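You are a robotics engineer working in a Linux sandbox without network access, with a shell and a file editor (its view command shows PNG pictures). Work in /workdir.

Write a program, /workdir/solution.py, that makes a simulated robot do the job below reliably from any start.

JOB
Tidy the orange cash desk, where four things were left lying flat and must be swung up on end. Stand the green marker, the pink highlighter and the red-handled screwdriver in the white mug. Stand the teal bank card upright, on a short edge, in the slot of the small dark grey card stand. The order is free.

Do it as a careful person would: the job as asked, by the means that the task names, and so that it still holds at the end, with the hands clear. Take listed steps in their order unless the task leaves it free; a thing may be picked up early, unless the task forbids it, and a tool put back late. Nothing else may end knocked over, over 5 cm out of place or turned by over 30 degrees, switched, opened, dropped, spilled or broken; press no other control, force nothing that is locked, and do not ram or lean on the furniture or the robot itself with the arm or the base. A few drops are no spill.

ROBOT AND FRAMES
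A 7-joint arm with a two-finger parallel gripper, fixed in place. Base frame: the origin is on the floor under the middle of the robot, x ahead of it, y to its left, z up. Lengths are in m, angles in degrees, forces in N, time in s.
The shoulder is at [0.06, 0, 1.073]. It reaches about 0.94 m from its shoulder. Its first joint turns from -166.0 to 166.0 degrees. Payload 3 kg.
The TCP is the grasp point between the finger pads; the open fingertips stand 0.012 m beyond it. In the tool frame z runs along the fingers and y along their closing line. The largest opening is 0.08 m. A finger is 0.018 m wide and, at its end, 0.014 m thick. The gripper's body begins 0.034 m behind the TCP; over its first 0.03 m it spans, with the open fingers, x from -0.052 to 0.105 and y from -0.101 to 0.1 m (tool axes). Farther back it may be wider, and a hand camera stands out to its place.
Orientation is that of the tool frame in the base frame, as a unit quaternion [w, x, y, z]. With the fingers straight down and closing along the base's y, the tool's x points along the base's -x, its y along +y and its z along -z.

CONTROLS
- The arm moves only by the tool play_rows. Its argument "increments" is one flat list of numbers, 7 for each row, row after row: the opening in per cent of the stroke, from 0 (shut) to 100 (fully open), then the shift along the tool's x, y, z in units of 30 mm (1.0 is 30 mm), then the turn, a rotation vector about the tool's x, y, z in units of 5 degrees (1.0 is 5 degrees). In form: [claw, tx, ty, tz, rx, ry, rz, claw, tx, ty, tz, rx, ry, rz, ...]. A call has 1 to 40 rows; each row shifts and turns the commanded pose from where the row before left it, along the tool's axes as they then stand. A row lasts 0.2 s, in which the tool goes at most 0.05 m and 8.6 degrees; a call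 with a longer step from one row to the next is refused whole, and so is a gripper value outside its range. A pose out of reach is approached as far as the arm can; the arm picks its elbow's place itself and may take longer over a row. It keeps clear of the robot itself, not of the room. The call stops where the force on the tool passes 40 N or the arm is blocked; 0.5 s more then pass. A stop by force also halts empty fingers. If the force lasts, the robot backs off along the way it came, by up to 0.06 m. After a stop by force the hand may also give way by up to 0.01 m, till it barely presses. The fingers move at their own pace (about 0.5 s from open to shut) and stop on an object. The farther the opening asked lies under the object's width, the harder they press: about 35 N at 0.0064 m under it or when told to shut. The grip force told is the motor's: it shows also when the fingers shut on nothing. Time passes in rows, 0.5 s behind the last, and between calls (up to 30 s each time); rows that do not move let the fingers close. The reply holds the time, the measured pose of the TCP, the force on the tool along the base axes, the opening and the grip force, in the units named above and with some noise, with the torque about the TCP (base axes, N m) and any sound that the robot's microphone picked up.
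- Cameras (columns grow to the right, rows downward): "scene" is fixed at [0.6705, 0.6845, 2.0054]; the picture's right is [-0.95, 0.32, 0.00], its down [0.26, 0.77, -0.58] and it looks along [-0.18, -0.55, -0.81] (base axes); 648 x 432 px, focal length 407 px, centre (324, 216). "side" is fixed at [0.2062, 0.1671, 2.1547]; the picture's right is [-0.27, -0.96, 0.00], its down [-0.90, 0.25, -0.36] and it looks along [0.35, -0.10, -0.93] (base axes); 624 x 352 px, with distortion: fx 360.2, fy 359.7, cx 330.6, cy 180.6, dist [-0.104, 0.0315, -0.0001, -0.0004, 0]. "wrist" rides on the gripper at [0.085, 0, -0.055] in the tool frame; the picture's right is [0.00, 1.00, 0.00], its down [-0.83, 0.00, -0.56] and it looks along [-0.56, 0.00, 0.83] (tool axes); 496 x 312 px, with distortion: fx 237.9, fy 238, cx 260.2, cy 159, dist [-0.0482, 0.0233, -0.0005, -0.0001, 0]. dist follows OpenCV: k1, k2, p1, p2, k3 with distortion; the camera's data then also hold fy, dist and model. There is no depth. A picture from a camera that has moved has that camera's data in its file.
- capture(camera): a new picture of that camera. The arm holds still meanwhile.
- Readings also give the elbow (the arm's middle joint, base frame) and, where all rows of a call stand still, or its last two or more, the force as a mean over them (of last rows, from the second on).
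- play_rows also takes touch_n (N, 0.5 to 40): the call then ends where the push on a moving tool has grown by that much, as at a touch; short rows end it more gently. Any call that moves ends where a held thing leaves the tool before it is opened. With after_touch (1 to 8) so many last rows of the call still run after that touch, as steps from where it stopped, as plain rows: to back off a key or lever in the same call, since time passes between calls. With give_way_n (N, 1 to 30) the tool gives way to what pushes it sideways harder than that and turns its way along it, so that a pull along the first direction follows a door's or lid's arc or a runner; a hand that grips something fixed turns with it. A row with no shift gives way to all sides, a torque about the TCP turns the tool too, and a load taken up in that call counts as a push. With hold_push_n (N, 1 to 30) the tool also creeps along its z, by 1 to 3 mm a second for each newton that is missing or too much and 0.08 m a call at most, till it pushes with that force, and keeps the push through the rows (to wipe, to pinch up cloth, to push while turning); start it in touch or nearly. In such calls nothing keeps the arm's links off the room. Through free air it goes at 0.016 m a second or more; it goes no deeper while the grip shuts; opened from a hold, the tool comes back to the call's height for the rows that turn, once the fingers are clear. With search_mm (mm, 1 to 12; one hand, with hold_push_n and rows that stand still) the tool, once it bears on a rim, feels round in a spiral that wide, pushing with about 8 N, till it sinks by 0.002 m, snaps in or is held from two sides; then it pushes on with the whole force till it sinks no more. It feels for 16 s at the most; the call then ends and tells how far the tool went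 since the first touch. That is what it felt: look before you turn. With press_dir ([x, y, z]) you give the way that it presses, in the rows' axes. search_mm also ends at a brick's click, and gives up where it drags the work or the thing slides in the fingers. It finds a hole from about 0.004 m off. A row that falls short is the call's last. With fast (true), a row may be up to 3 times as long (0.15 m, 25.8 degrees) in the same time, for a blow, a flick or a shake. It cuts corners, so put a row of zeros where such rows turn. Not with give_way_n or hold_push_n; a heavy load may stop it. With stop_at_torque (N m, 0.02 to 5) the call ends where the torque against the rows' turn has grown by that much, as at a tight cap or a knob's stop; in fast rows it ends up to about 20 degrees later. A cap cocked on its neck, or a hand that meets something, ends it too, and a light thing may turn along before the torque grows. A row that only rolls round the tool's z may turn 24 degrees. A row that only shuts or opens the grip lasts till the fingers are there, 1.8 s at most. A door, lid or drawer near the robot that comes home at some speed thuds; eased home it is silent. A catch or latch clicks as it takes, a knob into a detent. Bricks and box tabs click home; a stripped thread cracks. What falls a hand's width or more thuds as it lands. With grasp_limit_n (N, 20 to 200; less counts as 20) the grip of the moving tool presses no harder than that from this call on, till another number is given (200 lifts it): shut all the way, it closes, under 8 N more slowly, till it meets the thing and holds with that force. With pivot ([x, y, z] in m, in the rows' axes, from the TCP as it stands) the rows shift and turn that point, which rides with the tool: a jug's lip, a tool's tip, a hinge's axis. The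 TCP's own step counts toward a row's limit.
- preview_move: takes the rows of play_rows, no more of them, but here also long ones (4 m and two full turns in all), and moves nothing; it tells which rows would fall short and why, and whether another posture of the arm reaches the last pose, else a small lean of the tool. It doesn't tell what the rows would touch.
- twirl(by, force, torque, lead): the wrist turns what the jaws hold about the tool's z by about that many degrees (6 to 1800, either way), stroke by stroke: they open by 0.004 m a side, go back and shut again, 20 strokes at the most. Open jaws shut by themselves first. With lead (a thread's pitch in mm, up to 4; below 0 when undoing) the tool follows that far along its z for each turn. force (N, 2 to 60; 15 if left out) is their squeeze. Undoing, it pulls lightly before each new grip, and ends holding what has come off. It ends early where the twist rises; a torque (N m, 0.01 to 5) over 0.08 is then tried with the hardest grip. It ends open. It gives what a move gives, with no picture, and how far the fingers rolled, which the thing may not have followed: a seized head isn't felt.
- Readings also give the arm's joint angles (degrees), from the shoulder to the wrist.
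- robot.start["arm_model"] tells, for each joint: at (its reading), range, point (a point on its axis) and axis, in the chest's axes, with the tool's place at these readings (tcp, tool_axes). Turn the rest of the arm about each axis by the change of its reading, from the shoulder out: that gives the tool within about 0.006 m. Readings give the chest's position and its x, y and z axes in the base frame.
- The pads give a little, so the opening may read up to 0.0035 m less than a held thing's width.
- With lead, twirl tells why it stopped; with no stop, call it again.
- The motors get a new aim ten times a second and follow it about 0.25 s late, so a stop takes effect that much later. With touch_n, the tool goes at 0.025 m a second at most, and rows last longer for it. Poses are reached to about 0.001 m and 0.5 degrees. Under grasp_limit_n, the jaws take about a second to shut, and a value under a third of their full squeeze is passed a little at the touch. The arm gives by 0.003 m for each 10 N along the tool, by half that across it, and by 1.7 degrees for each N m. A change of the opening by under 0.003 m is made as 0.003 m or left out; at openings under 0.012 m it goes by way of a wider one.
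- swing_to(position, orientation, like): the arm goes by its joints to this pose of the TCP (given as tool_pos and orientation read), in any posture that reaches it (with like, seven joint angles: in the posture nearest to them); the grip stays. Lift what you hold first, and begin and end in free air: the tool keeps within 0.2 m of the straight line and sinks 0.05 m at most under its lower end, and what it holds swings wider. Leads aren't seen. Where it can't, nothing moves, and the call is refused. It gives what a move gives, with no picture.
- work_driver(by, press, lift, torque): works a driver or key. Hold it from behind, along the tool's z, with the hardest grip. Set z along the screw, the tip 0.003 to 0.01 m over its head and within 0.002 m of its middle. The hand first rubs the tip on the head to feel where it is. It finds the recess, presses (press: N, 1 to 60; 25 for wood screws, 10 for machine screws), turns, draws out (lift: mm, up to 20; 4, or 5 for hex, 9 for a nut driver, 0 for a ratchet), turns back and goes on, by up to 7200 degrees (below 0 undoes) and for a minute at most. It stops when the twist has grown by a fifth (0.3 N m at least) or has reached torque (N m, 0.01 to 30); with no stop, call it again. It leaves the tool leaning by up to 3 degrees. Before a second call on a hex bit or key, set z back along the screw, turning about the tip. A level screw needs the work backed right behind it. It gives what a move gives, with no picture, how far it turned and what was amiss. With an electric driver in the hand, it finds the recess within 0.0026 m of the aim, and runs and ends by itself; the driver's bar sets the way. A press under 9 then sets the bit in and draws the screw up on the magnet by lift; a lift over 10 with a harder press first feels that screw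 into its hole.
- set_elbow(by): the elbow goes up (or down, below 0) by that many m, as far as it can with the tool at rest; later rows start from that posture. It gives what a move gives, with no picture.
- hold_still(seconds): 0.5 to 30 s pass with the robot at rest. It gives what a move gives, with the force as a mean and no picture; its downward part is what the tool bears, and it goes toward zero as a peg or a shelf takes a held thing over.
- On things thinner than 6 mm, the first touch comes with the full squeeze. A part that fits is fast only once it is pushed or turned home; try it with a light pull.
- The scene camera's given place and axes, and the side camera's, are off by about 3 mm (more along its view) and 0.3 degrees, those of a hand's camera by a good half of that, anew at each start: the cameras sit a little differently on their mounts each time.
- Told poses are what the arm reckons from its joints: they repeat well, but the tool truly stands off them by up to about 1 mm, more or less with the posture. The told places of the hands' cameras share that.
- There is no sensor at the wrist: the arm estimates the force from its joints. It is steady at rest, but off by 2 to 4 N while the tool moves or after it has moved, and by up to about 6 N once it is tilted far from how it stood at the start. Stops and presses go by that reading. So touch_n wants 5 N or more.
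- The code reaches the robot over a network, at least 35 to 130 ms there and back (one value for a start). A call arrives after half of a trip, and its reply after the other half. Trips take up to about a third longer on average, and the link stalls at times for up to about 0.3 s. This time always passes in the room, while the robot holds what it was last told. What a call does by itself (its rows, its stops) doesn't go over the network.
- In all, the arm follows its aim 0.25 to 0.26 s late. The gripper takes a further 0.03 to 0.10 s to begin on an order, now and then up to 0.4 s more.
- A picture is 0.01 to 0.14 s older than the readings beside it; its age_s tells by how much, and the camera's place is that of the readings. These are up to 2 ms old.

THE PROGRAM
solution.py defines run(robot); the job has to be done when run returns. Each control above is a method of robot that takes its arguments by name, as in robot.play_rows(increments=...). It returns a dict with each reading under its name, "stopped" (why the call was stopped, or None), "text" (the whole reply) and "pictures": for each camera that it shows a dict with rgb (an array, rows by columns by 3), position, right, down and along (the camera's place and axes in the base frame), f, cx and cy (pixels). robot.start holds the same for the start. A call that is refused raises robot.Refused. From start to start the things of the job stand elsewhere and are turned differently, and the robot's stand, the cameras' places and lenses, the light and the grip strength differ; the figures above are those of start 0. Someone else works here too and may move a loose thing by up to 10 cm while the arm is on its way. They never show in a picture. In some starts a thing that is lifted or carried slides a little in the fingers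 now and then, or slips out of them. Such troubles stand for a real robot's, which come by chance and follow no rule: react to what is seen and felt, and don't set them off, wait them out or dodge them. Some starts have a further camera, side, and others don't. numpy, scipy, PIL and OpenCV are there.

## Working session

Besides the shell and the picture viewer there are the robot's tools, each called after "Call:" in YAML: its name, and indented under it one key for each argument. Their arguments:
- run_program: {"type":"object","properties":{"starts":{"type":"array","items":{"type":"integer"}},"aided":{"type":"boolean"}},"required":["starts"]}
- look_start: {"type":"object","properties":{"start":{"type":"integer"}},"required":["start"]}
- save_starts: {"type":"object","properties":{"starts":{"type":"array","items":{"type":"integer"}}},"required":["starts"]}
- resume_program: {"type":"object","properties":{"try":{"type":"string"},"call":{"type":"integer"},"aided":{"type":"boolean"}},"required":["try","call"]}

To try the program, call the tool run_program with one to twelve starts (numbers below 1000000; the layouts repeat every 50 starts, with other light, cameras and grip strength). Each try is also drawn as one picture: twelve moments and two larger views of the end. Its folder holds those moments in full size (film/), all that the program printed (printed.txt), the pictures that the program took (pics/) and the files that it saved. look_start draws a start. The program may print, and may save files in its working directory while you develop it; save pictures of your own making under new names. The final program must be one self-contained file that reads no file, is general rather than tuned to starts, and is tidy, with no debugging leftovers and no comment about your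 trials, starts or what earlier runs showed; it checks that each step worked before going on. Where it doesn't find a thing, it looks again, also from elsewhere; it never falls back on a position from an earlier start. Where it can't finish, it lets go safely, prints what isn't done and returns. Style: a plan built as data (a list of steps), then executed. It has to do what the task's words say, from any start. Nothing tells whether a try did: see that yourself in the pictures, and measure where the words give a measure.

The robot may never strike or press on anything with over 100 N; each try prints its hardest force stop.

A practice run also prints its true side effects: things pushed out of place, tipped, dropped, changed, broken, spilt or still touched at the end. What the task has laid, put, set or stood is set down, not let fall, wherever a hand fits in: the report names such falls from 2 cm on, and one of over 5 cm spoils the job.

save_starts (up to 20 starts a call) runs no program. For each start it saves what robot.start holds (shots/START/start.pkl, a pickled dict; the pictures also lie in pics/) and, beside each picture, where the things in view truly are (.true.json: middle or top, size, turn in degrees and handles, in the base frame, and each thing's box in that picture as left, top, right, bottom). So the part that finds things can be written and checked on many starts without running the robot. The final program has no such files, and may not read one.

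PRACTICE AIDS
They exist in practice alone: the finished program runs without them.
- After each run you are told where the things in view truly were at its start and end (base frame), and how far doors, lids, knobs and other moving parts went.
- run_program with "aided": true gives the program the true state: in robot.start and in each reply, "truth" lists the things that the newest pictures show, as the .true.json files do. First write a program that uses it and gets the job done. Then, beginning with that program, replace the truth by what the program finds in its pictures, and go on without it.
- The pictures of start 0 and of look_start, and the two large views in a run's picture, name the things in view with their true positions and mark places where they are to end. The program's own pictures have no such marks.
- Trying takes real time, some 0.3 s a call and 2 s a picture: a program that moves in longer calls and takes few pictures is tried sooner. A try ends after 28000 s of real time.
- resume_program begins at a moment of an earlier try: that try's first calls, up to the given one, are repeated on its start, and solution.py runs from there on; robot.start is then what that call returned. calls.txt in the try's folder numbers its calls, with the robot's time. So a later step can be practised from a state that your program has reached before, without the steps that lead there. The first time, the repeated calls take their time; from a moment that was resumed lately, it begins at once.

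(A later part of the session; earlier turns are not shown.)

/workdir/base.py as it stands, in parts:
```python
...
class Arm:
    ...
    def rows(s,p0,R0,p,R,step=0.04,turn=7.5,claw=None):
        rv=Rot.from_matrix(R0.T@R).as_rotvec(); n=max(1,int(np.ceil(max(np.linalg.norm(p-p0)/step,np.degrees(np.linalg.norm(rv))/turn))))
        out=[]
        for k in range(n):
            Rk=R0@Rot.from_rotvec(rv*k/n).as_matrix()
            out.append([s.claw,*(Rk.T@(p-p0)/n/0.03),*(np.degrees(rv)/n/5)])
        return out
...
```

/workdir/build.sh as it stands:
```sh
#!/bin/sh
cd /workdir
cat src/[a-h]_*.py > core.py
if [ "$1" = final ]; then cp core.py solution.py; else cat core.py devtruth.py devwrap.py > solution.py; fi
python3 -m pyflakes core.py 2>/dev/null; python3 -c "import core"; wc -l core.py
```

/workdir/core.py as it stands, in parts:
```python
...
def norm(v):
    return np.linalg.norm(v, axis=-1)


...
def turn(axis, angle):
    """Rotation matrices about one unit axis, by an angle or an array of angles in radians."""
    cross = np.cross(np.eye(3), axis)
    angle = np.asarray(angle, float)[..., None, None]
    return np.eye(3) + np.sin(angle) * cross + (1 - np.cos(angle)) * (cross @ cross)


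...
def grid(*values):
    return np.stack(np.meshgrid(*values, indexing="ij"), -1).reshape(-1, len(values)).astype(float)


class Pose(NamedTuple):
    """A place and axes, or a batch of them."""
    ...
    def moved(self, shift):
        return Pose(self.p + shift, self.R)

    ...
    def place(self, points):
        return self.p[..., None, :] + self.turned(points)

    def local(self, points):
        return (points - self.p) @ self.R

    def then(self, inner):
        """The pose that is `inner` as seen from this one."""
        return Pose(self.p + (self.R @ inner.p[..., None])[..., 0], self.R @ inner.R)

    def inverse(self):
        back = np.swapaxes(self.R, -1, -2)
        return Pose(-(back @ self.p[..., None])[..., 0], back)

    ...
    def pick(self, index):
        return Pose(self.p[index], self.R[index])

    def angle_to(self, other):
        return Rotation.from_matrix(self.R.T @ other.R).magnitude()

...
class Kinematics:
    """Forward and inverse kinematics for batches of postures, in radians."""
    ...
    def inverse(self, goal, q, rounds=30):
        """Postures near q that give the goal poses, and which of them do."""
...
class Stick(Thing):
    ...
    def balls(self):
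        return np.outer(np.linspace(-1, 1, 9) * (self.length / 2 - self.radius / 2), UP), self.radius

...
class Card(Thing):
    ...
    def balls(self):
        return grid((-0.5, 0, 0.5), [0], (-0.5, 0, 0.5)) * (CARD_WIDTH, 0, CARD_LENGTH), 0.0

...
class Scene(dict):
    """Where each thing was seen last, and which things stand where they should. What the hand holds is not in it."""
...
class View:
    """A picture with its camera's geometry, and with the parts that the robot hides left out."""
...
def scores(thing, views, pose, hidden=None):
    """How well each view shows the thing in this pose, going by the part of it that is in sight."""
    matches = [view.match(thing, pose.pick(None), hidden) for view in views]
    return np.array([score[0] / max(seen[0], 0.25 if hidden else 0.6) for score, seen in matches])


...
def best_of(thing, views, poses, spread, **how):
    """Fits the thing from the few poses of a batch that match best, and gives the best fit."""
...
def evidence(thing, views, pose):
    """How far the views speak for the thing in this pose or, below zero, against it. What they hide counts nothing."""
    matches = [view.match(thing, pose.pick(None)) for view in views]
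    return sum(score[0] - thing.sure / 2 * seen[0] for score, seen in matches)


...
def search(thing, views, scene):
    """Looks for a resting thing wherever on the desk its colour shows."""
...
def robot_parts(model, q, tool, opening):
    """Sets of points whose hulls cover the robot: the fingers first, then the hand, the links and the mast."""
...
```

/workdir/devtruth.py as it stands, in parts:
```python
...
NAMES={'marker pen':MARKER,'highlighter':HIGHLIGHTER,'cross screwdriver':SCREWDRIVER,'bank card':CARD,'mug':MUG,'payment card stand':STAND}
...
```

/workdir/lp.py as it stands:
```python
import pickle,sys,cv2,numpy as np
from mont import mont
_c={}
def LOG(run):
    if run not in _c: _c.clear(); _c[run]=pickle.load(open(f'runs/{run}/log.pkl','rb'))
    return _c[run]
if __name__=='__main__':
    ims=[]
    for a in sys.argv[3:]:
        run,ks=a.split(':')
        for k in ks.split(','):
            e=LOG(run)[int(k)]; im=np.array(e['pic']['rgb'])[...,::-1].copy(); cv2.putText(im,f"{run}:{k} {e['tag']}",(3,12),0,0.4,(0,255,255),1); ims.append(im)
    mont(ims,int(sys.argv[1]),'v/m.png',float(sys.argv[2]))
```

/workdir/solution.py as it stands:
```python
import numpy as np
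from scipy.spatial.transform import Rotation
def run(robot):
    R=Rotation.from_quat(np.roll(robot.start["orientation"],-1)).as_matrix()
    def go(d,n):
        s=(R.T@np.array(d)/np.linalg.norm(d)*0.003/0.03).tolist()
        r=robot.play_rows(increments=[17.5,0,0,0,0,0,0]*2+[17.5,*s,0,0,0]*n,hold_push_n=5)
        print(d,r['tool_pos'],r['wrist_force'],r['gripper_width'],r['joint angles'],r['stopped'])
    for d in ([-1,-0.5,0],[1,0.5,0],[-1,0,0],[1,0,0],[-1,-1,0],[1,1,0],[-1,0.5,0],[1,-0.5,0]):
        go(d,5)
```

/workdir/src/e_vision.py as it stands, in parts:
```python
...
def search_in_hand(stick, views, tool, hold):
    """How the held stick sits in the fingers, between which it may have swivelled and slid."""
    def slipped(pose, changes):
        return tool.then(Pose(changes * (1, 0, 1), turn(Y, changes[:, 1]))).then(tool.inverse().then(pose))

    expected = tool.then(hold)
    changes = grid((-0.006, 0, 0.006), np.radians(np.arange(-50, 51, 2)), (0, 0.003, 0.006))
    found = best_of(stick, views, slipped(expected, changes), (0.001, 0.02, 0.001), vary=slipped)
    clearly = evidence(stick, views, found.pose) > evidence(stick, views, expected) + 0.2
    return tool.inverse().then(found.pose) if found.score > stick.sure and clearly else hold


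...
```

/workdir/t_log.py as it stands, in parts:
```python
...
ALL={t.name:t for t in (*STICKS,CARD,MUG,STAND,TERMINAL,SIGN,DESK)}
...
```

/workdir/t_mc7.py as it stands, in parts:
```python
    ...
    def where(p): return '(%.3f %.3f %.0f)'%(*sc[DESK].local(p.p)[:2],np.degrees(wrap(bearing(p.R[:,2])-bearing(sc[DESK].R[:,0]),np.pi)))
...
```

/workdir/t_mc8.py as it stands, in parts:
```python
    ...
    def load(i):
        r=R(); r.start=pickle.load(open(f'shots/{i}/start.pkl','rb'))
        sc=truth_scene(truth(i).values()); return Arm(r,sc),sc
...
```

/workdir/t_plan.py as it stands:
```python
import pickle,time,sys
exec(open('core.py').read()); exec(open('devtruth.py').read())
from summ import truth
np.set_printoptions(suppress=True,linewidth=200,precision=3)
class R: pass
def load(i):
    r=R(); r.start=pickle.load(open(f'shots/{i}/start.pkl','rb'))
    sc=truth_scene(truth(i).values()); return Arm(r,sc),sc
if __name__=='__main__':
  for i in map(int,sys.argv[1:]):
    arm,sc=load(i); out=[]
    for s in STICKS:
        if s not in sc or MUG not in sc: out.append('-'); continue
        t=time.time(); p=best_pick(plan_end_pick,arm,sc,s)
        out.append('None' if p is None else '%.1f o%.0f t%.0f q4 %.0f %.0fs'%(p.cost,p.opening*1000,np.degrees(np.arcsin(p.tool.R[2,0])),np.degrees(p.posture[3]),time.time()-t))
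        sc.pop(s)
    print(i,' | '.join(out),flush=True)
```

Call:
resume_program:
  try: "049_start154"
  call: 192
  aided: true

```text
start 154: the program ran to its end; ended at 309 s after 8 calls; force stops 0; side effects: bank card is still touched; picture: runs/053_start154/film.png
truly, at the start (base frame, m): marker pen middle [0.375, 0.29, 1.119], turned 40.0 degrees; mug middle [0.673, 0.368, 1.157], turned 162.0 degrees; highlighter middle [0.489, 0.363, 1.118], turned 97.0 degrees; cross screwdriver middle [0.559, 0.145, 1.117], turned -90.0 degrees; bank card middle [0.387, 0.385, 1.11], turned -90.0 degrees; payment card stand first well top [0.45, -0.105, 1.122], turned -90.0 degrees; card terminal clear key middle [0.397, 0.071, 1.153], slid to -0.0 (shut 0.0, open 0.003); card terminal zero key middle [0.397, 0.045, 1.153], slid to -0.0 (shut 0.0, open 0.003); card terminal seven key middle [0.423, 0.071, 1.153], slid to -0.0 (shut 0.0, open 0.003); card terminal eight key middle [0.423, 0.045, 1.153], slid to -0.0 (shut 0.0, open 0.003); card terminal enter key middle [0.397, 0.019, 1.153], slid to -0.0 (shut 0.0, open 0.003); card terminal four key middle [0.449, 0.071, 1.153], slid to -0.0 (shut 0.0, open 0.003); card terminal nine key middle [0.423, 0.019, 1.153], slid to -0.0 (shut 0.0, open 0.003); card terminal five key middle [0.449, 0.045, 1.153], slid to -0.0 (shut 0.0, open 0.003); card terminal one key middle [0.475, 0.071, 1.153], slid to -0.0 (shut 0.0, open 0.003); card terminal six key middle [0.449, 0.019, 1.153], slid to -0.0 (shut 0.0, open 0.003)
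truly, at the end (base frame, m): marker pen middle [0.712, 0.352, 1.185], turned -38.0 degrees; mug middle [0.673, 0.368, 1.157], turned 162.0 degrees; highlighter middle [0.692, 0.385, 1.178], turned 86.0 degrees; cross screwdriver middle [0.671, 0.344, 1.188], turned 136.0 degrees; bank card middle [0.386, 0.386, 1.11], turned -90.0 degrees; payment card stand first well top [0.45, -0.105, 1.122], turned -90.0 degrees; card terminal clear key middle [0.397, 0.071, 1.153], slid to -0.0 (shut 0.0, open 0.003); card terminal seven key middle [0.423, 0.071, 1.153], slid to -0.0 (shut 0.0, open 0.003); card terminal four key middle [0.449, 0.071, 1.153], slid to -0.0 (shut 0.0, open 0.003); card terminal one key middle [0.475, 0.071, 1.153], slid to -0.0 (shut 0.0, open 0.003); camera box middle [0.221, 0.503, 0.865], turned 1.0 degrees; card terminal zero key middle [0.397, 0.045, 1.153], slid to -0.0 (shut 0.0, open 0.003); card terminal eight key middle [0.423, 0.045, 1.153], slid to -0.0 (shut 0.0, open 0.003); card terminal five key middle [0.449, 0.045, 1.153], slid to -0.0 (shut 0.0, open 0.003); card terminal two key middle [0.475, 0.045, 1.153], slid to -0.0 (shut 0.0, open 0.003); card terminal middle [0.48, 0.045, 1.141], turned -90.0 degrees
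truly, parts that move: card terminal clear key slides from 0 (shut) to 3 (open) mm: -0 at the start, -0 to -0 on the way, -0 at the end; card terminal zero key slides from 0 (shut) to 3 (open) mm: -0 at the start, -0 to -0 on the way, -0 at the end; card terminal seven key slides from 0 (shut) to 3 (open) mm: -0 at the start, -0 to -0 on the way, -0 at the end; card terminal eight key slides from 0 (shut) to 3 (open) mm: -0 at the start, -0 to -0 on the way, -0 at the end; card terminal enter key slides from 0 (shut) to 3 (open) mm: -0 at the start, -0 to -0 on the way, -0 at the end; card terminal four key slides from 0 (shut) to 3 (open) mm: -0 at the start, -0 to -0 on the way, -0 at the end; card terminal nine key slides from 0 (shut) to 3 (open) mm: -0 at the start, -0 to -0 on the way, -0 at the end; card terminal five key slides from 0 (shut) to 3 (open) mm: -0 at the start, -0 to -0 on the way, -0 at the end
[-1, -0.5, 0] [0.371, 0.3762, 1.125] [2.6, -0.9, 2.1] 0.0137 [30.1, -8.7, 17.3, 118.8, 8.1, 76.5, 35.1] None
[1, 0.5, 0] [0.3832, 0.3826, 1.1248] [0.5, -3.3, 5.0] 0.0137 [29.8, -6.3, 17.3, 116.3, 7.3, 76.6, 35.2] None
[-1, 0, 0] [0.3696, 0.3831, 1.1247] [3.1, -2.0, 3.3] 0.0137 [30.3, -8.0, 17.8, 118.1, 8.0, 76.4, 35.8] None
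[1, 0, 0] [0.3829, 0.3832, 1.1248] [-0.6, -0.2, 5.8] 0.0137 [29.8, -6.3, 17.3, 116.3, 7.4, 76.6, 35.2] None
[-1, -1, 0] [0.3738, 0.3727, 1.1249] [2.3, -1.0, 4.0] 0.0135 [29.7, -8.9, 17.1, 119.0, 8.1, 76.3, 34.6] None
[1, 1, 0] [0.3832, 0.3823, 1.1247] [0.7, -1.5, 4.8] 0.0137 [29.7, -6.3, 17.4, 116.3, 7.3, 76.6, 35.2] None
[-1, 0.5, 0] [0.3712, 0.3891, 1.1247] [2.3, -1.1, 2.7] 0.0137 [30.3, -7.0, 18.1, 117.0, 7.8, 76.5, 36.4] None
[1, -0.5, 0] [0.3825, 0.3833, 1.1249] [-1.8, -0.7, 5.7] 0.0135 [29.7, -6.4, 17.5, 116.4, 7.4, 76.6, 35.2] None
```

```bash
cd /workdir && ./build.sh >/dev/null; cat t_hand2.py; ls runs/*/log.pkl | wc -l; du -sh runs; python3 - <<'E'
from lp import *
L=LOG('050_start164')
for k in range(64,75): print(k,L[k]['cam'],L[k]['tag'],L[k]['hold'] and L[k]['hold'][0].round(4))
E
```

```text
from t_log import *
import os
tiles=[]
for run in sorted(os.listdir('runs')):
    if run[:3] not in sys.argv[1:] and run not in sys.argv[1:]: continue
    L=LOG(run)
    for k,e in enumerate(L):
        if e['cam']!='wrist' or not e['load'] or ALL[e['load']] not in STICKS or 'stand_in' not in e['tag']: continue
        s=ALL[e['load']]; keep=e['load']; e['load']=None; _,v,sc,tool,T=mk(run,k); e['load']=keep
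        im=np.ascontiguousarray(e['pic']['rgb'][...,::-1]).copy()
        for p in v.pixels(tool.then(Pose(*e['hold'])).place(s.balls()[0])): cv2.circle(im,tuple(p.round().astype(int).tolist()),2,(255,0,0),-1)
        im=im[0:312,180:340].copy(); cv2.putText(im,run[9:]+':%d'%k,(2,12),0,0.45,(0,0,0),1); tiles.append(im)
n=10
while len(tiles)%n: tiles.append(0*tiles[0])
cv2.imwrite('v/m.png',np.vstack([np.hstack(tiles[i:i+n]) for i in range(0,len(tiles),n)]))
72
5.8G	runs
64 wrist pick_up red None
65 scene stand_in_mug red [0.0514 0.     0.007 ]
66 side stand_in_mug red [0.0514 0.     0.007 ]
67 scene stand_in_mug red [0.0514 0.     0.007 ]
68 side stand_in_mug red [0.0514 0.     0.007 ]
69 wrist stand_in_mug red [0.0514 0.     0.007 ]
70 scene stand_in_mug red [0.044  0.     0.0224]
71 side stand_in_mug red [0.044  0.     0.0224]
72 wrist stand_in_mug red [0.044  0.     0.0224]
73 scene stand_in_mug red [0.044  0.     0.0224]
74 side stand_in_mug red [0.044  0.     0.0224]
```

```bash
cd /workdir && cat t_log.py && sed -n '/^class Stick/,/^class [A-Z]/p' src/c_things.py && tail -50 src/c_things.py
```

```text
from t_plan import *
from lp import LOG
import glob
ALL={t.name:t for t in (*STICKS,CARD,MUG,STAND,TERMINAL,SIGN,DESK)}
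def mk(run,k):
    e=LOG(run)[k]; i=int(run.split('start')[1])%50
    st=pickle.load(open(f'shots/{i}/start.pkl','rb')); model=Kinematics(st); tool=Pose(*e['tool'])
    parts=robot_parts(model,e['q'],tool,e['width'])[:2 if e['cam']=='wrist' else None]
    if e['load'] and ALL[e['load']] in STICKS:
        L=ALL[e['load']]; parts.append(tool.then(Pose(*e['hold'])).place(grid((-1,1),(-1,1),(-1,1))*(L.radius,L.radius,L.length/2)))
    v=View(e['pic'],parts)
    if e['cam']=='wrist': v.camera=v.camera.moved(-tool.R@e['mount'])
    elif run>'015': v.camera=v.camera.moved(-e['mount'])
    sc=Scene(); sc.update({ALL[n]:Pose(*p) for n,p in e['scene'].items()}); sc.standing={ALL[n] for n in e['standing']}
    T={NAMES[t['name']]:t for t in e['truth'] or [] if t['name'] in NAMES}
    return e,v,sc,tool,T
class Stick(Thing):
    """A pen or screwdriver. Its pose is at its middle, with z along it; `heads` are the ends that may point up."""
    rest_axes, sure, sure_in_mug = axes_from(X, Y), 0.3, 0.22

    def __init__(self, name, colour, heads, bands):
        self.name, self.colour, self.heads, self.bands = name, colour, heads, np.array(bands)
        self.length, self.radius = np.ptp(self.bands[:, :2]), self.bands[:, 2].max()
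        self.anchor, self.height = self.bands[self.bands[:, 2].argmax(), :2].mean() * UP, self.radius
        self.body = self.bands[self.bands[:, 2] > self.radius / 2, :2].ravel()[[0, -1]]
        self.coloured, self.plain = self.bands[self.bands[:, 3] > 0], self.bands[self.bands[:, 3] == 0]

    def solids(self, pose):
        return [Block(pose, (0, 0, self.length / 2 - self.radius / 2), self.radius)]

    def balls(self):
        return np.outer(np.linspace(-1, 1, 9) * (self.length / 2 - self.radius / 2), UP), self.radius

    def marks(self, poses, eye):
        axis = poses.R[:, None, :, 2]

        def sides(bands):
            spots = np.vstack([grid((-radius, radius), np.arange(a + 0.002, b, 0.004)) for a, b, radius, _ in bands])
            centres = poses.place(spots[:, 1:] * UP)
            outward = spots[:, :1] * unit(np.cross(axis, centres - eye))
            return centres + outward, staggered(outward)

        def ends(spots):
            spots = np.repeat(spots, 5, 0)
            centres = poses.place(spots[:, :1] * UP)
            sight = unit(centres - eye)
            slant = (axis * sight).sum(-1, keepdims=True)
            outward = spots[:, 1:] * unit(axis - slant * sight)
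            return centres + np.abs(slant) * outward, staggered(0.7 * outward)

        coloured, plain, (first, last) = self.coloured, self.plain, self.bands[[0, -1]]
        return [Marks(self.colour, 0.5, *sides(coloured)),
                Marks(self.colour, 0.2, *ends(np.vstack([coloured[:, [0, 2]] * (1, -1), coloured[:, [1, 2]]]))),
                Marks("white", 0.4 * np.diff(plain[:, :2]).sum() / self.length, *sides(plain)),
                Marks("cool", 0.25, *sides(self.bands)),
                Marks("cool", 0.05, *ends([(first[0], -first[2]), (last[1], last[2])]))]


class Card(Thing):

        return [Marks("unlit", 0.1, *line(-0.04, 0)), Marks("unlit", 0.5, *line(-0.008, 0.0017)),
                Marks("unlit", -0.55, *line(0.0017, 0.012))]


# A band runs along a stick: from, to, its radius, and whether it has the stick's colour.
MARKER = Stick("green marker", "green", (1, -1),
               ((-0.0675, -0.06, 0.008, 1), (-0.06, 0.021, 0.0083, 0), (0.021, 0.0675, 0.009, 1)))
HIGHLIGHTER = Stick("pink highlighter", "pink", (1, -1), ((-0.061, -0.055, 0.008, 0), (-0.055, 0.061, 0.0083, 1)))
SCREWDRIVER = Stick("red-handled screwdriver", "red", (-1,),
                    ((-0.0715, -0.064, 0.007, 0), (-0.064, 0.016, 0.0073, 1), (0.016, 0.0715, 0.0025, 0)))
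STICKS = (HIGHLIGHTER, MARKER, SCREWDRIVER)
CARD, MUG, STAND, TERMINAL, SIGN, DESK = Card(), Mug(), Stand(), Terminal(), Sign(), Desk()
CARD_EDGE, HANDLE, SLOT, DESK_EDGE, PADS = CardEdge(), Handle(), Slot(), DeskEdge(), Pads()


class Scene(dict):
    """Where each thing was seen last, and which things stand where they should. What the hand holds is not in it."""

    def __init__(self):
        super().__init__()
        self.standing = set()

    def __missing__(self, thing):
        raise Setback(f"the place of the {thing.name} is not known")

    def resting(self):
        return [thing for thing in self if thing is not DESK and thing not in self.standing]

    def solids(self, but=()):
        return [solid for thing, pose in self.items() if thing not in but for solid in thing.solids(pose)]

    def propped(self, thing):
        """Whether the thing lies so close to another that it may rest on it."""
        centres, radius = thing.balls()
        return gap(self.solids(but=[thing, DESK]), self[thing].place(centres), radius) < 0.004

    def edges(self):
        """Poses along the desk's near edge and its two ends, with x into the desk."""
        near = grid([0], np.arange(0.08, DESK_WIDTH - 0.08, 0.025) - DESK_WIDTH / 2, [0])
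        ends = grid(np.arange(0.06, DESK_DEPTH - 0.08, 0.04), (-DESK_WIDTH / 2, DESK_WIDTH / 2), [0])
        yaws = np.append(np.zeros(len(near)), -np.pi / 2 * np.sign(ends[:, 1]))
        return self[DESK].then(Pose(np.vstack([near, ends]), turn(UP, yaws)))

    def inland(self, points):
        """How far the points are from the nearest edge of the desk; below zero they are beyond it."""
        x, y, _ = np.moveaxis(self[DESK].local(points), -1, 0)
        return np.minimum(np.minimum(x, DESK_DEPTH - x), DESK_WIDTH / 2 - np.abs(y))
```

```bash
cd /workdir && cat > t_hand3.py <<'E'
from t_log import *
import os
cases=[]
for run in sorted(os.listdir('runs')):
    if not os.path.exists(f'runs/{run}/log.pkl') or run<'020': continue
    try: L=LOG(run)
    except Exception as ex: print(run,ex); continue
    groups=[]
    for k,e in enumerate(L):
        key=(e['tag'],tuple(e['tool'][0].round(4)))
        if groups and groups[-1][0]==key and e['cam'] not in [L[j]['cam'] for j in groups[-1][1]]: groups[-1][1].append(k)
        else: groups.append((key,[k]))
    for g,(key,ks) in enumerate(groups):
        e=L[ks[0]]
        if not key[0] or 'stand_in_mug' not in key[0] or not e['load'] or e['cam']!='scene': continue
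        if groups[g-1][0][0]!=key[0] or groups[g-2][0][0]==key[0]: continue
        cases.append((run,ks,[L[k] for k in ks]))
pickle.dump(cases,open('cases/hand.pkl','wb')); print(len(cases))
print([t for t in cases[0][2][0]['truth'] if t['name'] in NAMES][:2])
E
python3 t_hand3.py; cat devtruth.py
```

```text
129
[{'name': 'marker pen', 'centre': [0.463, 0.28, 1.119], 'size': [0.135, 0.02, 0.018], 'yaw': -74.0, 'tilt': 0, 'foot_top_z': [1.11, 1.128]}, {'name': 'mug', 'centre': [0.499, 0.563, 1.157], 'size': [0.116, 0.078, 0.095], 'yaw': -88.0, 'tilt': 0, 'foot_top_z': [1.11, 1.205], 'handles': [[0.501, 0.51, 1.165]]}]
def truth_pose(t):
    n=t['name']
    if n not in NAMES: return None
    c=np.array(t['centre']); y=np.radians(t['yaw'])
    if n in('marker pen','highlighter'): return Pose(c,axes_from(heading(y),UP))
    if n=='cross screwdriver': return Pose(c,axes_from(heading(y+np.pi/2),UP))
    if n=='bank card': return Pose(flat(c)+(DESK_TOP+0.0004)*UP,axes_from(heading(y+np.pi/2),heading(y)))
    if n=='mug': return Pose(flat(c)-0.018*heading(y)+DESK_TOP*UP,turn(UP,y))
    if n=='payment card stand': return Pose(flat(c)+DESK_TOP*UP,turn(UP,y))
NAMES={'marker pen':MARKER,'highlighter':HIGHLIGHTER,'cross screwdriver':SCREWDRIVER,'bank card':CARD,'mug':MUG,'payment card stand':STAND}
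def truth_scene(things,scene=None):
    scene=Scene() if scene is None else scene
    for t in things:
        if t['name'] in NAMES: scene[NAMES[t['name']]]=truth_pose(t)
        if t['name']=='payment card stand first well':
            F=Pose(flat(t['top'])+DESK_TOP*UP,turn(UP,np.radians(t['yaw']+90)))
            scene[STAND]=F.then(Pose(np.zeros(3),turn(UP,-np.pi/2)))
            scene[DESK]=F.then(Pose(np.array([-0.12,0.372,0]),np.eye(3)))
            scene[TERMINAL]=F.then(Pose(np.array([0.03,0.15,0]),np.eye(3)))
            scene[SIGN]=F.then(Pose(np.array([0.30,0,0]),turn(UP,np.pi/2)))
    return scene
```

```bash
cd /workdir && cat > t_hand4.py <<'E'
from t_log import *
cases=pickle.load(open('cases/hand.pkl','rb'))
def build(c):
    run,ks,es=c; i=int(run.split('start')[1])%50
    model=Kinematics(pickle.load(open(f'shots/{i}/start.pkl','rb')))
    views=[]; T={}
    for e in es:
        tool=Pose(*e['tool']); hold=Pose(*e['hold'])
        if e['cam']=='wrist' and hold.p[0]<=0: continue
        v=View(e['pic'],robot_parts(model,e['q'],tool,e['width'])[:2 if e['cam']=='wrist' else None])
        v.camera=v.camera.moved(-(tool.R if e['cam']=='wrist' else np.eye(3))@e['mount']); v.rgb=e['pic']['rgb']; v.name=e['cam']; views.append(v)
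        T.update({NAMES[t['name']]:t for t in e['truth'] or [] if t['name'] in NAMES})
    s=ALL[e['load']]
    sc=Scene(); sc.update({ALL[n]:Pose(*p) for n,p in e['scene'].items()}); sc.standing={ALL[n] for n in e['standing']}
    return s,views,tool,hold,T.get(s),sc
if __name__=='__main__':
  for n,c in enumerate(cases):
    s,views,tool,hold,t,sc=build(c)
    if not t: continue
    true=tool.local(np.array(t['centre']))
    def slipped(pose, changes):
        return tool.then(Pose(changes * (1, 0, 1), turn(Y, changes[:, 1]))).then(tool.inverse().then(pose))
    expected = tool.then(hold)
    changes = grid((-0.006, 0, 0.006), np.radians(np.arange(-50, 51, 2)), (0, 0.003, 0.006))
    found = best_of(s, views, slipped(expected, changes), (0.001, 0.02, 0.001), vary=slipped)
    e0,e1=evidence(s,views,expected),evidence(s,views,found.pose)
    a,b=norm(true-hold.p)*1000,norm(true-tool.local(found.pose.p))*1000
    if a>5 or e1-e0>0.12:
        print(n,c[0],s.colour,[v.name[:2] for v in views],'true',((true-hold.p)*1000).round(),'found',((tool.local(found.pose.p)-hold.p)*1000).round(),'ang',np.degrees(found.pose.angle_to(expected)).round(),'ev',round(e0,2),round(e1,2),scores(s,views,expected).round(2),scores(s,views,found.pose).round(2),'TAKEN' if found.score>s.sure and e1>e0+0.2 else '')
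E
time python3 t_hand4.py
```

```text
1 041_start69 green ['sc', 'si', 'wr'] true [-2.  1.  4.] found [-4.  0.  4.] ang 5.0 ev 0.14 0.34 [0.17 0.   0.28] [0.34 0.   0.32] TAKEN
2 041_start69 red ['sc', 'si'] true [-1.  1.  1.] found [-10.  -0.  -2.] ang 10.0 ev 0.13 0.32 [0.3  0.03] [0.45 0.04] 
4 041_start70 green ['sc', 'si'] true [-2. -1.  6.] found [-10.   0.   2.] ang 5.0 ev 0.0 0.18 [0.15 0.  ] [0.33 0.  ] 
5 041_start70 red ['sc', 'si', 'wr'] true [-0.  0.  0.] found [-0.  0. -1.] ang 6.0 ev 0.27 0.47 [ 0.25 -0.01  0.47] [0.4  0.04 0.51] TAKEN
7 041_start72 green ['sc', 'si', 'wr'] true [2. 2. 3.] found [1. 0. 4.] ang 0.0 ev 0.26 0.43 [0.49 0.04 0.08] [0.62 0.07 0.13] 
8 041_start74 pink ['sc', 'si', 'wr'] true [1. 0. 2.] found [6. 0. 1.] ang 1.0 ev 0.51 0.66 [0.55 0.   0.55] [0.63 0.   0.7 ] 
11 041_start75 pink ['sc', 'si', 'wr'] true [1. 2. 1.] found [-1. -0.  3.] ang 0.0 ev 0.42 0.64 [0.26 0.14 0.59] [0.47 0.13 0.69] TAKEN
12 041_start75 green ['sc', 'si', 'wr'] true [-1.  2.  4.] found [1. 0. 6.] ang 5.0 ev 0.14 0.33 [0.05 0.07 0.39] [0.21 0.1  0.46] 
14 041_start76 pink ['sc', 'si', 'wr'] true [-0. -0.  1.] found [ 3. -0.  2.] ang 0.0 ev 0.73 0.85 [0.74 0.11 0.56] [0.79 0.12 0.66] 
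17 041_start77 pink ['sc', 'si', 'wr'] true [ 1. -1.  1.] found [-3.  0. 10.] ang 7.0 ev 0.17 0.31 [0.   0.   0.43] [0.   0.   0.59] 
19 041_start77 red ['sc', 'si'] true [-3.  0.  0.] found [0. 0. 0.] ang 4.0 ev -0.01 0.12 [0.1 0. ] [0.34 0.  ] 
21 041_start78 green ['sc', 'si', 'wr'] true [-2. -1.  3.] found [-6.  0.  6.] ang 1.0 ev -0.02 0.15 [0.03 0.09 0.19] [0.25 0.13 0.21] 
22 041_start78 red ['sc', 'si', 'wr'] true [1. 1. 1.] found [ 0. -0.  2.] ang 3.0 ev 0.41 0.59 [0.27 0.   0.49] [0.31 0.   0.63] 
27 041_start80 green ['sc', 'si', 'wr'] true [-0.  1.  1.] found [0. 0. 6.] ang 1.0 ev 0.42 0.58 [0.4  0.08 0.42] [0.6  0.14 0.41] 
30 043_start50 green ['sc', 'si', 'wr'] true [1. 2. 5.] found [-13.  -0.  16.] ang 16.0 ev 0.15 0.22 [0.05 0.06 0.32] [0.17 0.35 0.22] 
31 043_start50 red ['sc', 'si', 'wr'] true [1. 1. 0.] found [-5. -0. 23.] ang 19.0 ev 0.22 0.34 [0.   0.06 0.48] [0.01 0.24 0.53] 
34 043_start77 red ['sc', 'si'] true [-1.  2. -1.] found [ 1.  0. -1.] ang 4.0 ev -0.01 0.15 [0.11 0.  ] [0.38 0.  ] 
35 043_start81 pink ['sc', 'si'] true [-6. -0.  6.] found [-5. -0.  8.] ang 1.0 ev 0.05 0.32 [0.01 0.18] [0.03 0.68] TAKEN
36 043_start81 green ['sc', 'si', 'wr'] true [-1. -1. -0.] found [-0. -0.  3.] ang 0.0 ev 0.42 0.62 [0.44 0.   0.42] [0.6  0.   0.43] 
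42 043_start83 green ['sc', 'si', 'wr'] true [1. 2. 1.] found [ 0. -0.  2.] ang 0.0 ev 0.37 0.51 [0.49 0.05 0.19] [0.53 0.08 0.29] 
43 043_start83 red ['sc', 'si', 'wr'] true [ 1. -1.  0.] found [ 4. -0.  1.] ang 10.0 ev 0.19 0.39 [0.18 0.01 0.39] [0.28 0.   0.49] TAKEN
45 043_start84 green ['sc', 'si'] true [-1. -1.  1.] found [-5.  0.  5.] ang 0.0 ev 0.23 0.38 [0.39 0.24] [0.45 0.38] 
48 043_start85 green ['sc', 'si', 'wr'] true [-0.  1.  1.] found [ 4. -0.  4.] ang 3.0 ev 0.74 0.89 [0.43 0.45 0.47] [0.5  0.49 0.49] 
50 043_start86 pink ['sc', 'si'] true [ 2.  1. -0.] found [ 3. -0.  1.] ang 1.0 ev 0.38 0.5 [0.69 0.  ] [0.87 0.01] 
53 043_start87 pink ['sc', 'si', 'wr'] true [-1.  0. -1.] found [-3.  0.  2.] ang 5.0 ev 0.71 0.84 [0.63 0.   0.64] [0.69 0.01 0.74] 
58 043_start88 red ['sc', 'si'] true [-3.  1. -1.] found [-5.  0.  1.] ang 0.0 ev 0.24 0.36 [0.5  0.02] [0.64 0.02] 
61 043_start89 red ['sc', 'si'] true [-0.  0. -0.] found [-2.  0.  2.] ang 4.0 ev 0.09 0.21 [ 0.33 -0.03] [0.36 0.17] 
62 046_start101 pink ['sc', 'si', 'wr'] true [-3.  0.  2.] found [-0. -0.  4.] ang 1.0 ev 0.43 0.65 [0.37 0.   0.57] [0.6  0.   0.67] TAKEN
63 046_start101 green ['sc', 'si', 'wr'] true [-1. -0.  0.] found [ 1. -0. -9.] ang 15.0 ev 0.11 0.25 [0.2  0.   0.26] [ 0.36 -0.01  0.34] 
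66 046_start103 green ['sc', 'si', 'wr'] true [-1. -1. -1.] found [ 0. -0. -3.] ang 4.0 ev 0.07 0.2 [0.02 0.06 0.33] [0.18 0.05 0.41] 
67 046_start103 red ['sc', 'si', 'wr'] true [ 2. -1. -0.] found [-1. -0. -1.] ang 3.0 ev 0.24 0.41 [0.29 0.06 0.36] [0.47 0.06 0.43] 
68 046_start105 pink ['sc', 'si', 'wr'] true [2. 1. 1.] found [ 4. -0.  1.] ang 1.0 ev 0.39 0.52 [0.29 0.   0.55] [0.41 0.   0.62] 
74 046_start109 pink ['sc', 'si', 'wr'] true [-1. -0.  4.] found [-1.  0.  7.] ang 4.0 ev 0.21 0.46 [0.09 0.02 0.47] [0.28 0.07 0.62] TAKEN
76 046_start109 red ['sc', 'si'] true [ 2. -0. -1.] found [-8. -0. -0.] ang 5.0 ev 0.09 0.21 [0.27 0.01] [0.36 0.05] 
84 046_start115 green ['sc', 'si', 'wr'] true [-3.  2.  4.] found [-7. -0.  5.] ang 2.0 ev 0.03 0.55 [-0.   -0.06  0.39] [ 0.47 -0.03  0.46] TAKEN
85 046_start115 red ['sc', 'si', 'wr'] true [ 1. -0.  1.] found [ 1. -0.  3.] ang 5.0 ev 0.3 0.5 [0.35 0.   0.38] [0.34 0.01 0.57] TAKEN
86 046_start117 pink ['sc', 'si', 'wr'] true [ 3. -1.  2.] found [ 1. -0.  5.] ang 1.0 ev 0.46 0.79 [0.37 0.   0.56] [0.59 0.   0.71] TAKEN
87 046_start117 green ['sc', 'si'] true [-4. -1.  2.] found [-1.  0.  5.] ang 2.0 ev 0.25 0.39 [ 0.4 -0. ] [0.54 0.03] 
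90 046_start119 green ['sc', 'si', 'wr'] true [-1. -0. -1.] found [-3.  0.  2.] ang 3.0 ev 0.5 0.63 [0.51 0.   0.38] [ 0.63 -0.01  0.36] 
91 046_start119 red ['sc', 'si'] true [1. 1. 1.] found [-11.  -0.  -2.] ang 4.0 ev 0.01 0.22 [0.1  0.11] [0.18 0.35] TAKEN
92 048_start117 pink ['sc', 'si'] true [-2. -0.  4.] found [13.  0. 14.] ang 7.0 ev 0.18 0.4 [0.37 0.01] [0.62 0.  ] TAKEN
93 048_start117 pink ['sc', 'si'] true [-8.  1.  3.] found [-5.  0.  7.] ang 1.0 ev 0.17 0.48 [0.32 0.12] [0.62 0.24] TAKEN
94 048_start117 green ['sc', 'si', 'wr'] true [-1.  1.  2.] found [2. 0. 4.] ang 0.0 ev 0.36 0.49 [0.18 0.45 0.3 ] [0.2  0.51 0.32] 
96 048_start119 pink ['sc', 'si'] true [0. 1. 2.] found [-7.  0.  3.] ang 8.0 ev 0.43 0.57 [0.04 0.77] [0.22 0.74] 
97 048_start119 green ['sc', 'si', 'wr'] true [ 0.  2. -1.] found [-4.  0.  0.] ang 1.0 ev 0.41 0.55 [0.56 0.   0.2 ] [0.68 0.   0.22] 
98 048_start119 red ['sc', 'si'] true [ 1.  1. -0.] found [-6.  0. -3.] ang 5.0 ev 0.0 0.15 [0.09 0.12] [0.08 0.38] 
102 048_start123 pink ['sc', 'si', 'wr'] true [ 1. -0.  0.] found [2. 0. 4.] ang 0.0 ev 0.42 0.63 [0.43 0.14 0.44] [0.64 0.14 0.56] TAKEN
104 048_start124 pink ['sc', 'si', 'wr'] true [ 2. -0.  1.] found [ 3. -0.  3.] ang 0.0 ev 0.54 0.71 [0.44 0.03 0.57] [0.53 0.04 0.67] 
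106 048_start124 red ['sc', 'si'] true [-3. -0. -1.] found [-4.  0. -1.] ang 6.0 ev -0.05 0.18 [0.1  0.06] [0.35 0.06] TAKEN
107 048_start126 pink ['sc', 'si', 'wr'] true [1. 0. 1.] found [1. 0. 3.] ang 1.0 ev 0.63 0.82 [0.63 0.16 0.53] [0.79 0.14 0.65] 
113 048_start129 pink ['sc', 'si'] true [-0.  1.  5.] found [ 7. -0.  6.] ang 6.0 ev -0.05 0.32 [0. 0.] [0.04 0.65] TAKEN
114 048_start129 green ['sc', 'si', 'wr'] true [3. 3. 4.] found [ 4. -0.  5.] ang 4.0 ev 0.43 0.53 [ 0.39 -0.01  0.43] [ 0.42 -0.01  0.49] 
115 048_start129 red ['sc', 'si'] true [-2.  0.  1.] found [-0. -0. -1.] ang 1.0 ev 0.02 0.18 [0.21 0.03] [0.46 0.04] 
117 048_start133 green ['sc', 'si', 'wr'] true [-0.  6.  2.] found [ 1. -0.  3.] ang 1.0 ev 0.35 0.52 [0.49 0.11 0.27] [0.67 0.09 0.4 ] 
118 048_start133 red ['sc', 'si'] true [-1. -5. -0.] found [22.  0. 35.] ang 47.0 ev -0.02 -0.09 [0. 0.] [0.18 0.01] 
119 048_start139 pink ['sc', 'si'] true [ 1. -1. -1.] found [ 5.  0. -3.] ang 1.0 ev 0.28 0.45 [0.4  0.23] [0.68 0.19] 
122 050_start154 pink ['sc', 'si', 'wr'] true [-0.  0. -0.] found [0. 0. 2.] ang 1.0 ev 0.66 0.79 [0.68 0.05 0.59] [0.71 0.07 0.69] 
125 050_start164 pink ['sc', 'si', 'wr'] true [-1. -1.  4.] found [-4. -0. 10.] ang 11.0 ev 0.33 0.51 [0.   0.1  0.54] [0.   0.32 0.58] 
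127 050_start164 red ['sc', 'si', 'wr'] true [-2. -0.  0.] found [-7.  0. 15.] ang 10.0 ev 0.14 0.36 [0.   0.04 0.36] [0.02 0.21 0.58] TAKEN
128 050_start164 red ['sc', 'si', 'wr'] true [-0. -0.  6.] found [-7. -0. 15.] ang 13.0 ev 0.1 0.26 [0.   0.04 0.27] [0.   0.32 0.3 ] 
real	1m3.822s
user	1m1.858s
sys	0m0.320s
```

```bash
cd /workdir && grep -H "HOLD CHANGED" runs/*/out.txt | sed 's/runs.//; s/.out.txt://' | cut -c1-130; grep -h "in hand [a-z]* before" runs/*/out.txt | python3 -c "
import sys,re,numpy as np
v=[np.linalg.norm([int(x) for x in re.search(r'before err \[([^\]]*)\]',l).group(1).split()]) for l in sys.stdin if 'before err' in l]
print(len(v),np.sort(v)[-25:].round())"
```

```text
033_start22   [HOLD CHANGED] pink before err [-5  0  1] after err [ 2  0 -2] 3.0
033_start22   [HOLD CHANGED] red before err [-1 -4  1] after err [ 0  1 -2] 5.0
033_start30   [HOLD CHANGED] red before err [ 0 -1  1] after err [ 2  0 -7] 6.0
033_start33   [HOLD CHANGED] pink before err [-3 -4  5] after err [18  8 16] 23.0
033_start33   [HOLD CHANGED] pink before err [20 10 11] after err [ 1  0 -3] 18.0
033_start37   [HOLD CHANGED] pink before err [-5 -1  1] after err [-1  0  1] 5.0
033_start38   [HOLD CHANGED] red before err [-1  1  2] after err [0 4 0] 3.0
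037_start62   [HOLD CHANGED] pink before err [-4  1 -1] after err [ 1  0 -2] 3.0
037_start69   [HOLD CHANGED] pink before err [-4  1 -1] after err [ 2 -1 -5] 3.0
037_start73   [HOLD CHANGED] pink before err [-1  0 -1] after err [ 1  2 -2] 1.0
039_start54   [HOLD CHANGED] pink before err [-1  1  0] after err [ 2  2 -3] 0.0
039_start57   [HOLD CHANGED] red before err [0 0 2] after err [-4  0 -5] 10.0
039_start59   [HOLD CHANGED] pink before err [ 0  0 -1] after err [ 0  2 -2] 1.0
039_start65   [HOLD CHANGED] pink before err [-4  1  1] after err [ 2  2 -6] 4.0
039_start65   [HOLD CHANGED] red before err [1 2 2] after err [ 0  2 -2] 8.0
040_start21   [HOLD CHANGED] red before err [ 1 -1  1] after err [-8  3 -6] 9.0
040_start30   [HOLD CHANGED] green before err [-12  -9  -1] after err [ 1 -1 -2] 13.0
040_start52   [HOLD CHANGED] pink before err [-3 -5 -2] after err [ 0  0 -1] 7.0
040_start52   [HOLD CHANGED] red before err [-1  1  1] after err [-1 -1  0] 6.0
040_start59   [HOLD CHANGED] red before err [  0 -18   0] after err [ 0  1 -5] 14.0
040_start70   [HOLD CHANGED] green before err [-6  2  1] after err [ 0 -2 -4] 6.0
040_start70   [HOLD CHANGED] red before err [0 0 2] after err [-1  0 -1] 5.0
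040_start73   [HOLD CHANGED] pink before err [-4 -2  2] after err [ 1  0 -2] 5.0
041_start69   [HOLD CHANGED] green before err [ 2 -4  1] after err [ 1 -1 -3] 3.0
041_start70   [HOLD CHANGED] red before err [0 0 0] after err [-1 -1  0] 5.0
041_start70   [HOLD CHANGED] red before err [1 1 1] after err [1 2 2] 4.0
041_start75   [HOLD CHANGED] pink before err [ 1 -1  1] after err [3 0 0] 0.0
043_start81   [HOLD CHANGED] pink before err [-4  1  7] after err [ 2 -1 -1] 1.0
043_start83   [HOLD CHANGED] red before err [-1  0  1] after err [0 1 0] 10.0
046_start101   [HOLD CHANGED] pink before err [ 0 -3 -1] after err [ 1  0 -3] 1.0
046_start109   [HOLD CHANGED] pink before err [ 0 -4  1] after err [ 0  2 -1] 4.0
046_start115   [HOLD CHANGED] green before err [-5  2  0] after err [ 1 -3  3] 2.0
046_start115   [HOLD CHANGED] red before err [0 0 1] after err [ 2  0 -1] 5.0
046_start117   [HOLD CHANGED] pink before err [1 0 3] after err [ 3 -2 -1] 0.0
046_start119   [HOLD CHANGED] red before err [-1  1 -1] after err [ -3   1 -11] 4.0
048_start117   [HOLD CHANGED] pink before err [-3  1  3] after err [13 -4 13] 5.0
048_start117   [HOLD CHANGED] pink before err [-1  3  8] after err [ 4 -2  2] 1.0
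048_start123   [HOLD CHANGED] pink before err [0 0 1] after err [ 3  1 -1] 0.0
048_start124   [HOLD CHANGED] red before err [0 0 3] after err [ 0  0 -1] 7.0
048_start129   [HOLD CHANGED] pink before err [-2 -5  1] after err [1 2 7] 6.0
050_start164   [HOLD CHANGED] red before err [ 0  0 -2] after err [ 1 14  7] 10.0
238 [ 5.  5.  5.  5.  5.  5.  5.  5.  5.  5.  6.  6.  6.  6.  6.  7.  7.  8.
  8.  9. 11. 11. 17. 17. 18.]
```

```bash
cd /workdir && cat > t_hand5.py <<'E'
from t_hand4 import *
rng=np.random.default_rng(1); rows=[]
for n,c in enumerate(cases):
    s,views,tool,hold0,t,sc=build(c)
    if not t: continue
    true=tool.local(np.array(t['centre']))
    def slipped(pose, changes):
        return tool.then(Pose(changes * (1, 0, 1), turn(Y, changes[:, 1]))).then(tool.inverse().then(pose))
    for ang in (0,0,rng.choice((-1,1))*7,rng.choice((-1,1))*14,rng.choice((-1,1))*30):
        expected = slipped(tool.then(hold0),np.array([[0,np.radians(ang),0]])).pick(0)
        changes = grid((-0.006, 0, 0.006), np.radians(np.arange(-50, 51, 2)), (0, 0.003, 0.006))
        found = best_of(s, views, slipped(expected, changes), (0.001, 0.02, 0.001), vary=slipped)
        b=s.balls()[0]
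        rows.append((n,abs(ang),norm(true-tool.local(expected.p)),norm(true-tool.local(found.pose.p)),norm(found.pose.place(b)-expected.place(b)).max(),evidence(s,views,expected),evidence(s,views,found.pose),found.score,scores(s,views,expected).max()))
np.save('cases/hand5.npy',rows)
E
time python3 t_hand5.py; python3 - <<'E'
import numpy as np
n,ang,a,b,d,e0,e1,sc,s0=np.load('/workdir/cases/hand5.npy').T
g=e1-e0
rules={'never':g>9,'old':(sc>.3)&(g>.2),'0.25':(sc>.3)&(g>.25),'0.3':(sc>.3)&(g>.3),
 'graded':(sc>.3)&(g>.15+np.minimum(.15,10*d)),
 'old & s0<.3':(sc>.3)&(g>.2)&(s0<.3),'.25 & s0<.3':(sc>.3)&(g>.25)&(s0<.3),'old & s0<.25':(sc>.3)&(g>.2)&(s0<.25),
 'rel':(sc>.3)&(g>.2+.5*np.maximum(0,e0)),'rel2':(sc>.3)&(g>.22+np.maximum(0,e0)),'half':(sc>.3)&(g>.2)&(s0<sc/2),'half.4':(sc>.4)&(g>.2)&(s0<sc/2)}
for k,r in rules.items():
    err=np.where(r,b,a)*1000
    print(f'{k:14}',*[f'| {x:.0f}deg mean {err[ang==x].mean():.1f} >9mm {(err[ang==x]>9).mean():.2f} taken {r[ang==x].mean():.2f}' for x in (0,7,14,30)])
E
```

```text
never          | 0deg mean 2.3 >9mm 0.00 taken 0.00 | 7deg mean 6.2 >9mm 0.07 taken 0.00 | 14deg mean 11.9 >9mm 0.95 taken 0.00 | 30deg mean 25.9 >9mm 1.00 taken 0.00
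old            | 0deg mean 2.5 >9mm 0.02 taken 0.14 | 7deg mean 4.6 >9mm 0.06 taken 0.64 | 14deg mean 6.1 >9mm 0.29 taken 0.74 | 30deg mean 7.4 >9mm 0.22 taken 0.88
0.25           | 0deg mean 2.2 >9mm 0.00 taken 0.04 | 7deg mean 4.7 >9mm 0.04 taken 0.53 | 14deg mean 6.4 >9mm 0.32 taken 0.69 | 30deg mean 8.3 >9mm 0.26 taken 0.82
0.3            | 0deg mean 2.2 >9mm 0.00 taken 0.03 | 7deg mean 5.0 >9mm 0.05 taken 0.43 | 14deg mean 6.4 >9mm 0.33 taken 0.64 | 30deg mean 9.7 >9mm 0.31 taken 0.76
graded         | 0deg mean 2.2 >9mm 0.00 taken 0.07 | 7deg mean 4.9 >9mm 0.05 taken 0.49 | 14deg mean 6.4 >9mm 0.33 taken 0.65 | 30deg mean 9.7 >9mm 0.31 taken 0.76
old & s0<.3    | 0deg mean 2.3 >9mm 0.01 taken 0.04 | 7deg mean 5.6 >9mm 0.08 taken 0.29 | 14deg mean 8.8 >9mm 0.59 taken 0.41 | 30deg mean 10.4 >9mm 0.35 taken 0.74
.25 & s0<.3    | 0deg mean 2.2 >9mm 0.00 taken 0.02 | 7deg mean 5.6 >9mm 0.05 taken 0.20 | 14deg mean 9.0 >9mm 0.60 taken 0.37 | 30deg mean 11.3 >9mm 0.38 taken 0.70
old & s0<.25   | 0deg mean 2.3 >9mm 0.01 taken 0.03 | 7deg mean 5.7 >9mm 0.09 taken 0.24 | 14deg mean 9.2 >9mm 0.64 taken 0.36 | 30deg mean 12.2 >9mm 0.43 taken 0.67
rel            | 0deg mean 2.3 >9mm 0.01 taken 0.05 | 7deg mean 4.8 >9mm 0.05 taken 0.54 | 14deg mean 6.2 >9mm 0.30 taken 0.72 | 30deg mean 7.5 >9mm 0.22 taken 0.86
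rel2           | 0deg mean 2.3 >9mm 0.00 taken 0.02 | 7deg mean 5.2 >9mm 0.05 taken 0.41 | 14deg mean 6.5 >9mm 0.34 taken 0.65 | 30deg mean 8.2 >9mm 0.25 taken 0.83
half           | 0deg mean 2.3 >9mm 0.01 taken 0.03 | 7deg mean 5.5 >9mm 0.07 taken 0.29 | 14deg mean 8.7 >9mm 0.58 taken 0.41 | 30deg mean 10.0 >9mm 0.33 taken 0.75
half.4         | 0deg mean 2.2 >9mm 0.00 taken 0.02 | 7deg mean 5.5 >9mm 0.05 taken 0.23 | 14deg mean 9.1 >9mm 0.63 taken 0.34 | 30deg mean 12.6 >9mm 0.43 taken 0.61
real	4m37.906s
user	4m32.545s
sys	0m0.325s
```

```bash
cd /workdir && sed -i 's/evidence(stick, views, expected) + 0.2$/evidence(stick, views, expected) + 0.25/' src/e_vision.py && grep -n "clearly =" src/e_vision.py && awk '$2>175 && $2<375 {printf "%s:%s:%s ", $1,$2,substr($4,1,2)}' runs/049_start164/calls.txt | fold -w 200
```

```text
205:    clearly = evidence(stick, views, found.pose) > evidence(stick, views, expected) + 0.25
115:175.7:sw 116:175.7:ca 117:177.1:ca 118:177.2:ca 119:178.8:sw 120:178.8:ca 121:180.8:sw 122:180.8:ca 123:184.2:sw 124:184.2:ca 125:186.9:pl 126:188.9:sw 127:189.0:ca 128:189.1:ca 129:192.3:pl 130:1
92.4:ca 131:194.8:pl 132:195.7:pl 133:198.1:pl 134:198.2:ca 135:198.3:ca 136:201.6:pl 137:203.2:sw 138:203.3:ca 139:205.2:sw 140:205.4:ca 141:207.8:ca 142:207.8:ca 143:210.1:sw 144:210.1:ca 145:211.7:
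pl 146:213.5:pl 147:214.9:sw 148:214.9:ca 149:215.0:ca 150:218.2:pl 151:218.3:ca 152:220.7:pl 153:221.6:pl 154:223.8:pl 155:225.2:pl 156:225.2:ca 157:225.3:ca 158:228.6:pl 159:230.3:sw 160:230.3:ca 16
1:232.1:sw 162:232.1:ca 163:233.8:ca 164:233.9:ca 165:239.6:pl 166:239.7:ca 167:241.8:pl 168:243.2:sw 169:244.6:sw 170:244.7:ca 171:244.7:ca 172:247.9:pl 173:247.9:ca 174:250.3:pl 175:251.3:pl 176:253
.3:pl 177:253.3:ca 178:253.4:ca 179:256.8:pl 180:258.6:sw 181:258.7:ca 182:260.4:sw 183:260.5:ca 184:262.2:ca 185:262.3:ca 186:264.7:sw 187:264.8:ca 188:265.9:pl 189:267.4:sw 190:268.8:sw 191:268.8:ca
 192:268.9:ca 193:272.4:pl 194:272.5:ca 195:274.1:pl 196:274.2:ca 197:274.2:ca 198:276.6:sw 199:278.2:sw 200:279.8:sw 201:281.4:sw 202:281.5:ca 203:283.2:sw 204:283.3:ca 205:286.3:sw 206:288.1:sw 207:
288.1:ca 208:289.8:pl 209:289.8:ca 210:291.9:pl 211:295.1:pl 212:295.1:ca 213:295.2:ca 214:298.4:pl 215:298.4:ca 216:300.9:pl 217:301.9:pl 218:304.0:pl 219:304.0:ca 220:304.1:ca 221:311.6:pl 222:311.6
:ca 223:313.6:pl 224:313.6:ca 225:315.6:ca 226:315.7:ca 227:318.4:sw 228:318.4:ca 229:321.5:pl 230:328.6:pl 231:328.7:ca 232:328.7:ca 233:331.9:pl 234:332.0:ca 235:334.4:pl 236:335.3:pl 237:337.5:pl 2
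38:337.6:ca 239:337.7:ca 240:341.1:pl 241:342.3:pl 242:342.4:ca 243:342.5:ca 244:344.2:sw 245:345.6:sw 246:345.7:ca 247:347.6:sw 248:347.7:ca 249:349.6:ca 250:349.7:ca 251:351.4:sw 252:351.4:ca 253:35
3.9:pl 254:361.6:pl 255:361.6:ca 256:361.7:ca 257:364.9:pl 258:365.0:ca 259:367.4:pl 260:368.4:pl 261:370.6:pl 262:370.6:ca 263:370.7:ca 264:373.1:pl 265:373.1:ca 266:373.2:ca 
```

```bash
cd /workdir && cat > solution.py <<'E'
import numpy as np
from scipy.spatial.transform import Rotation
def run(robot):
    s=robot.start; R=Rotation.from_quat(np.roll(s["orientation"],-1)).as_matrix()
    print('width',s['gripper_width'],'force',s['grasp_force'],'z axis',R[:,2].round(2))
    r=robot.capture(camera='wrist')
    for t in r['truth']:
        if 'screw' in t['name']: print(t,'in tool',((np.array(t['centre'])-s['tool_pos'])@R*1000).round(1))
E
```

```text
(no output)
```

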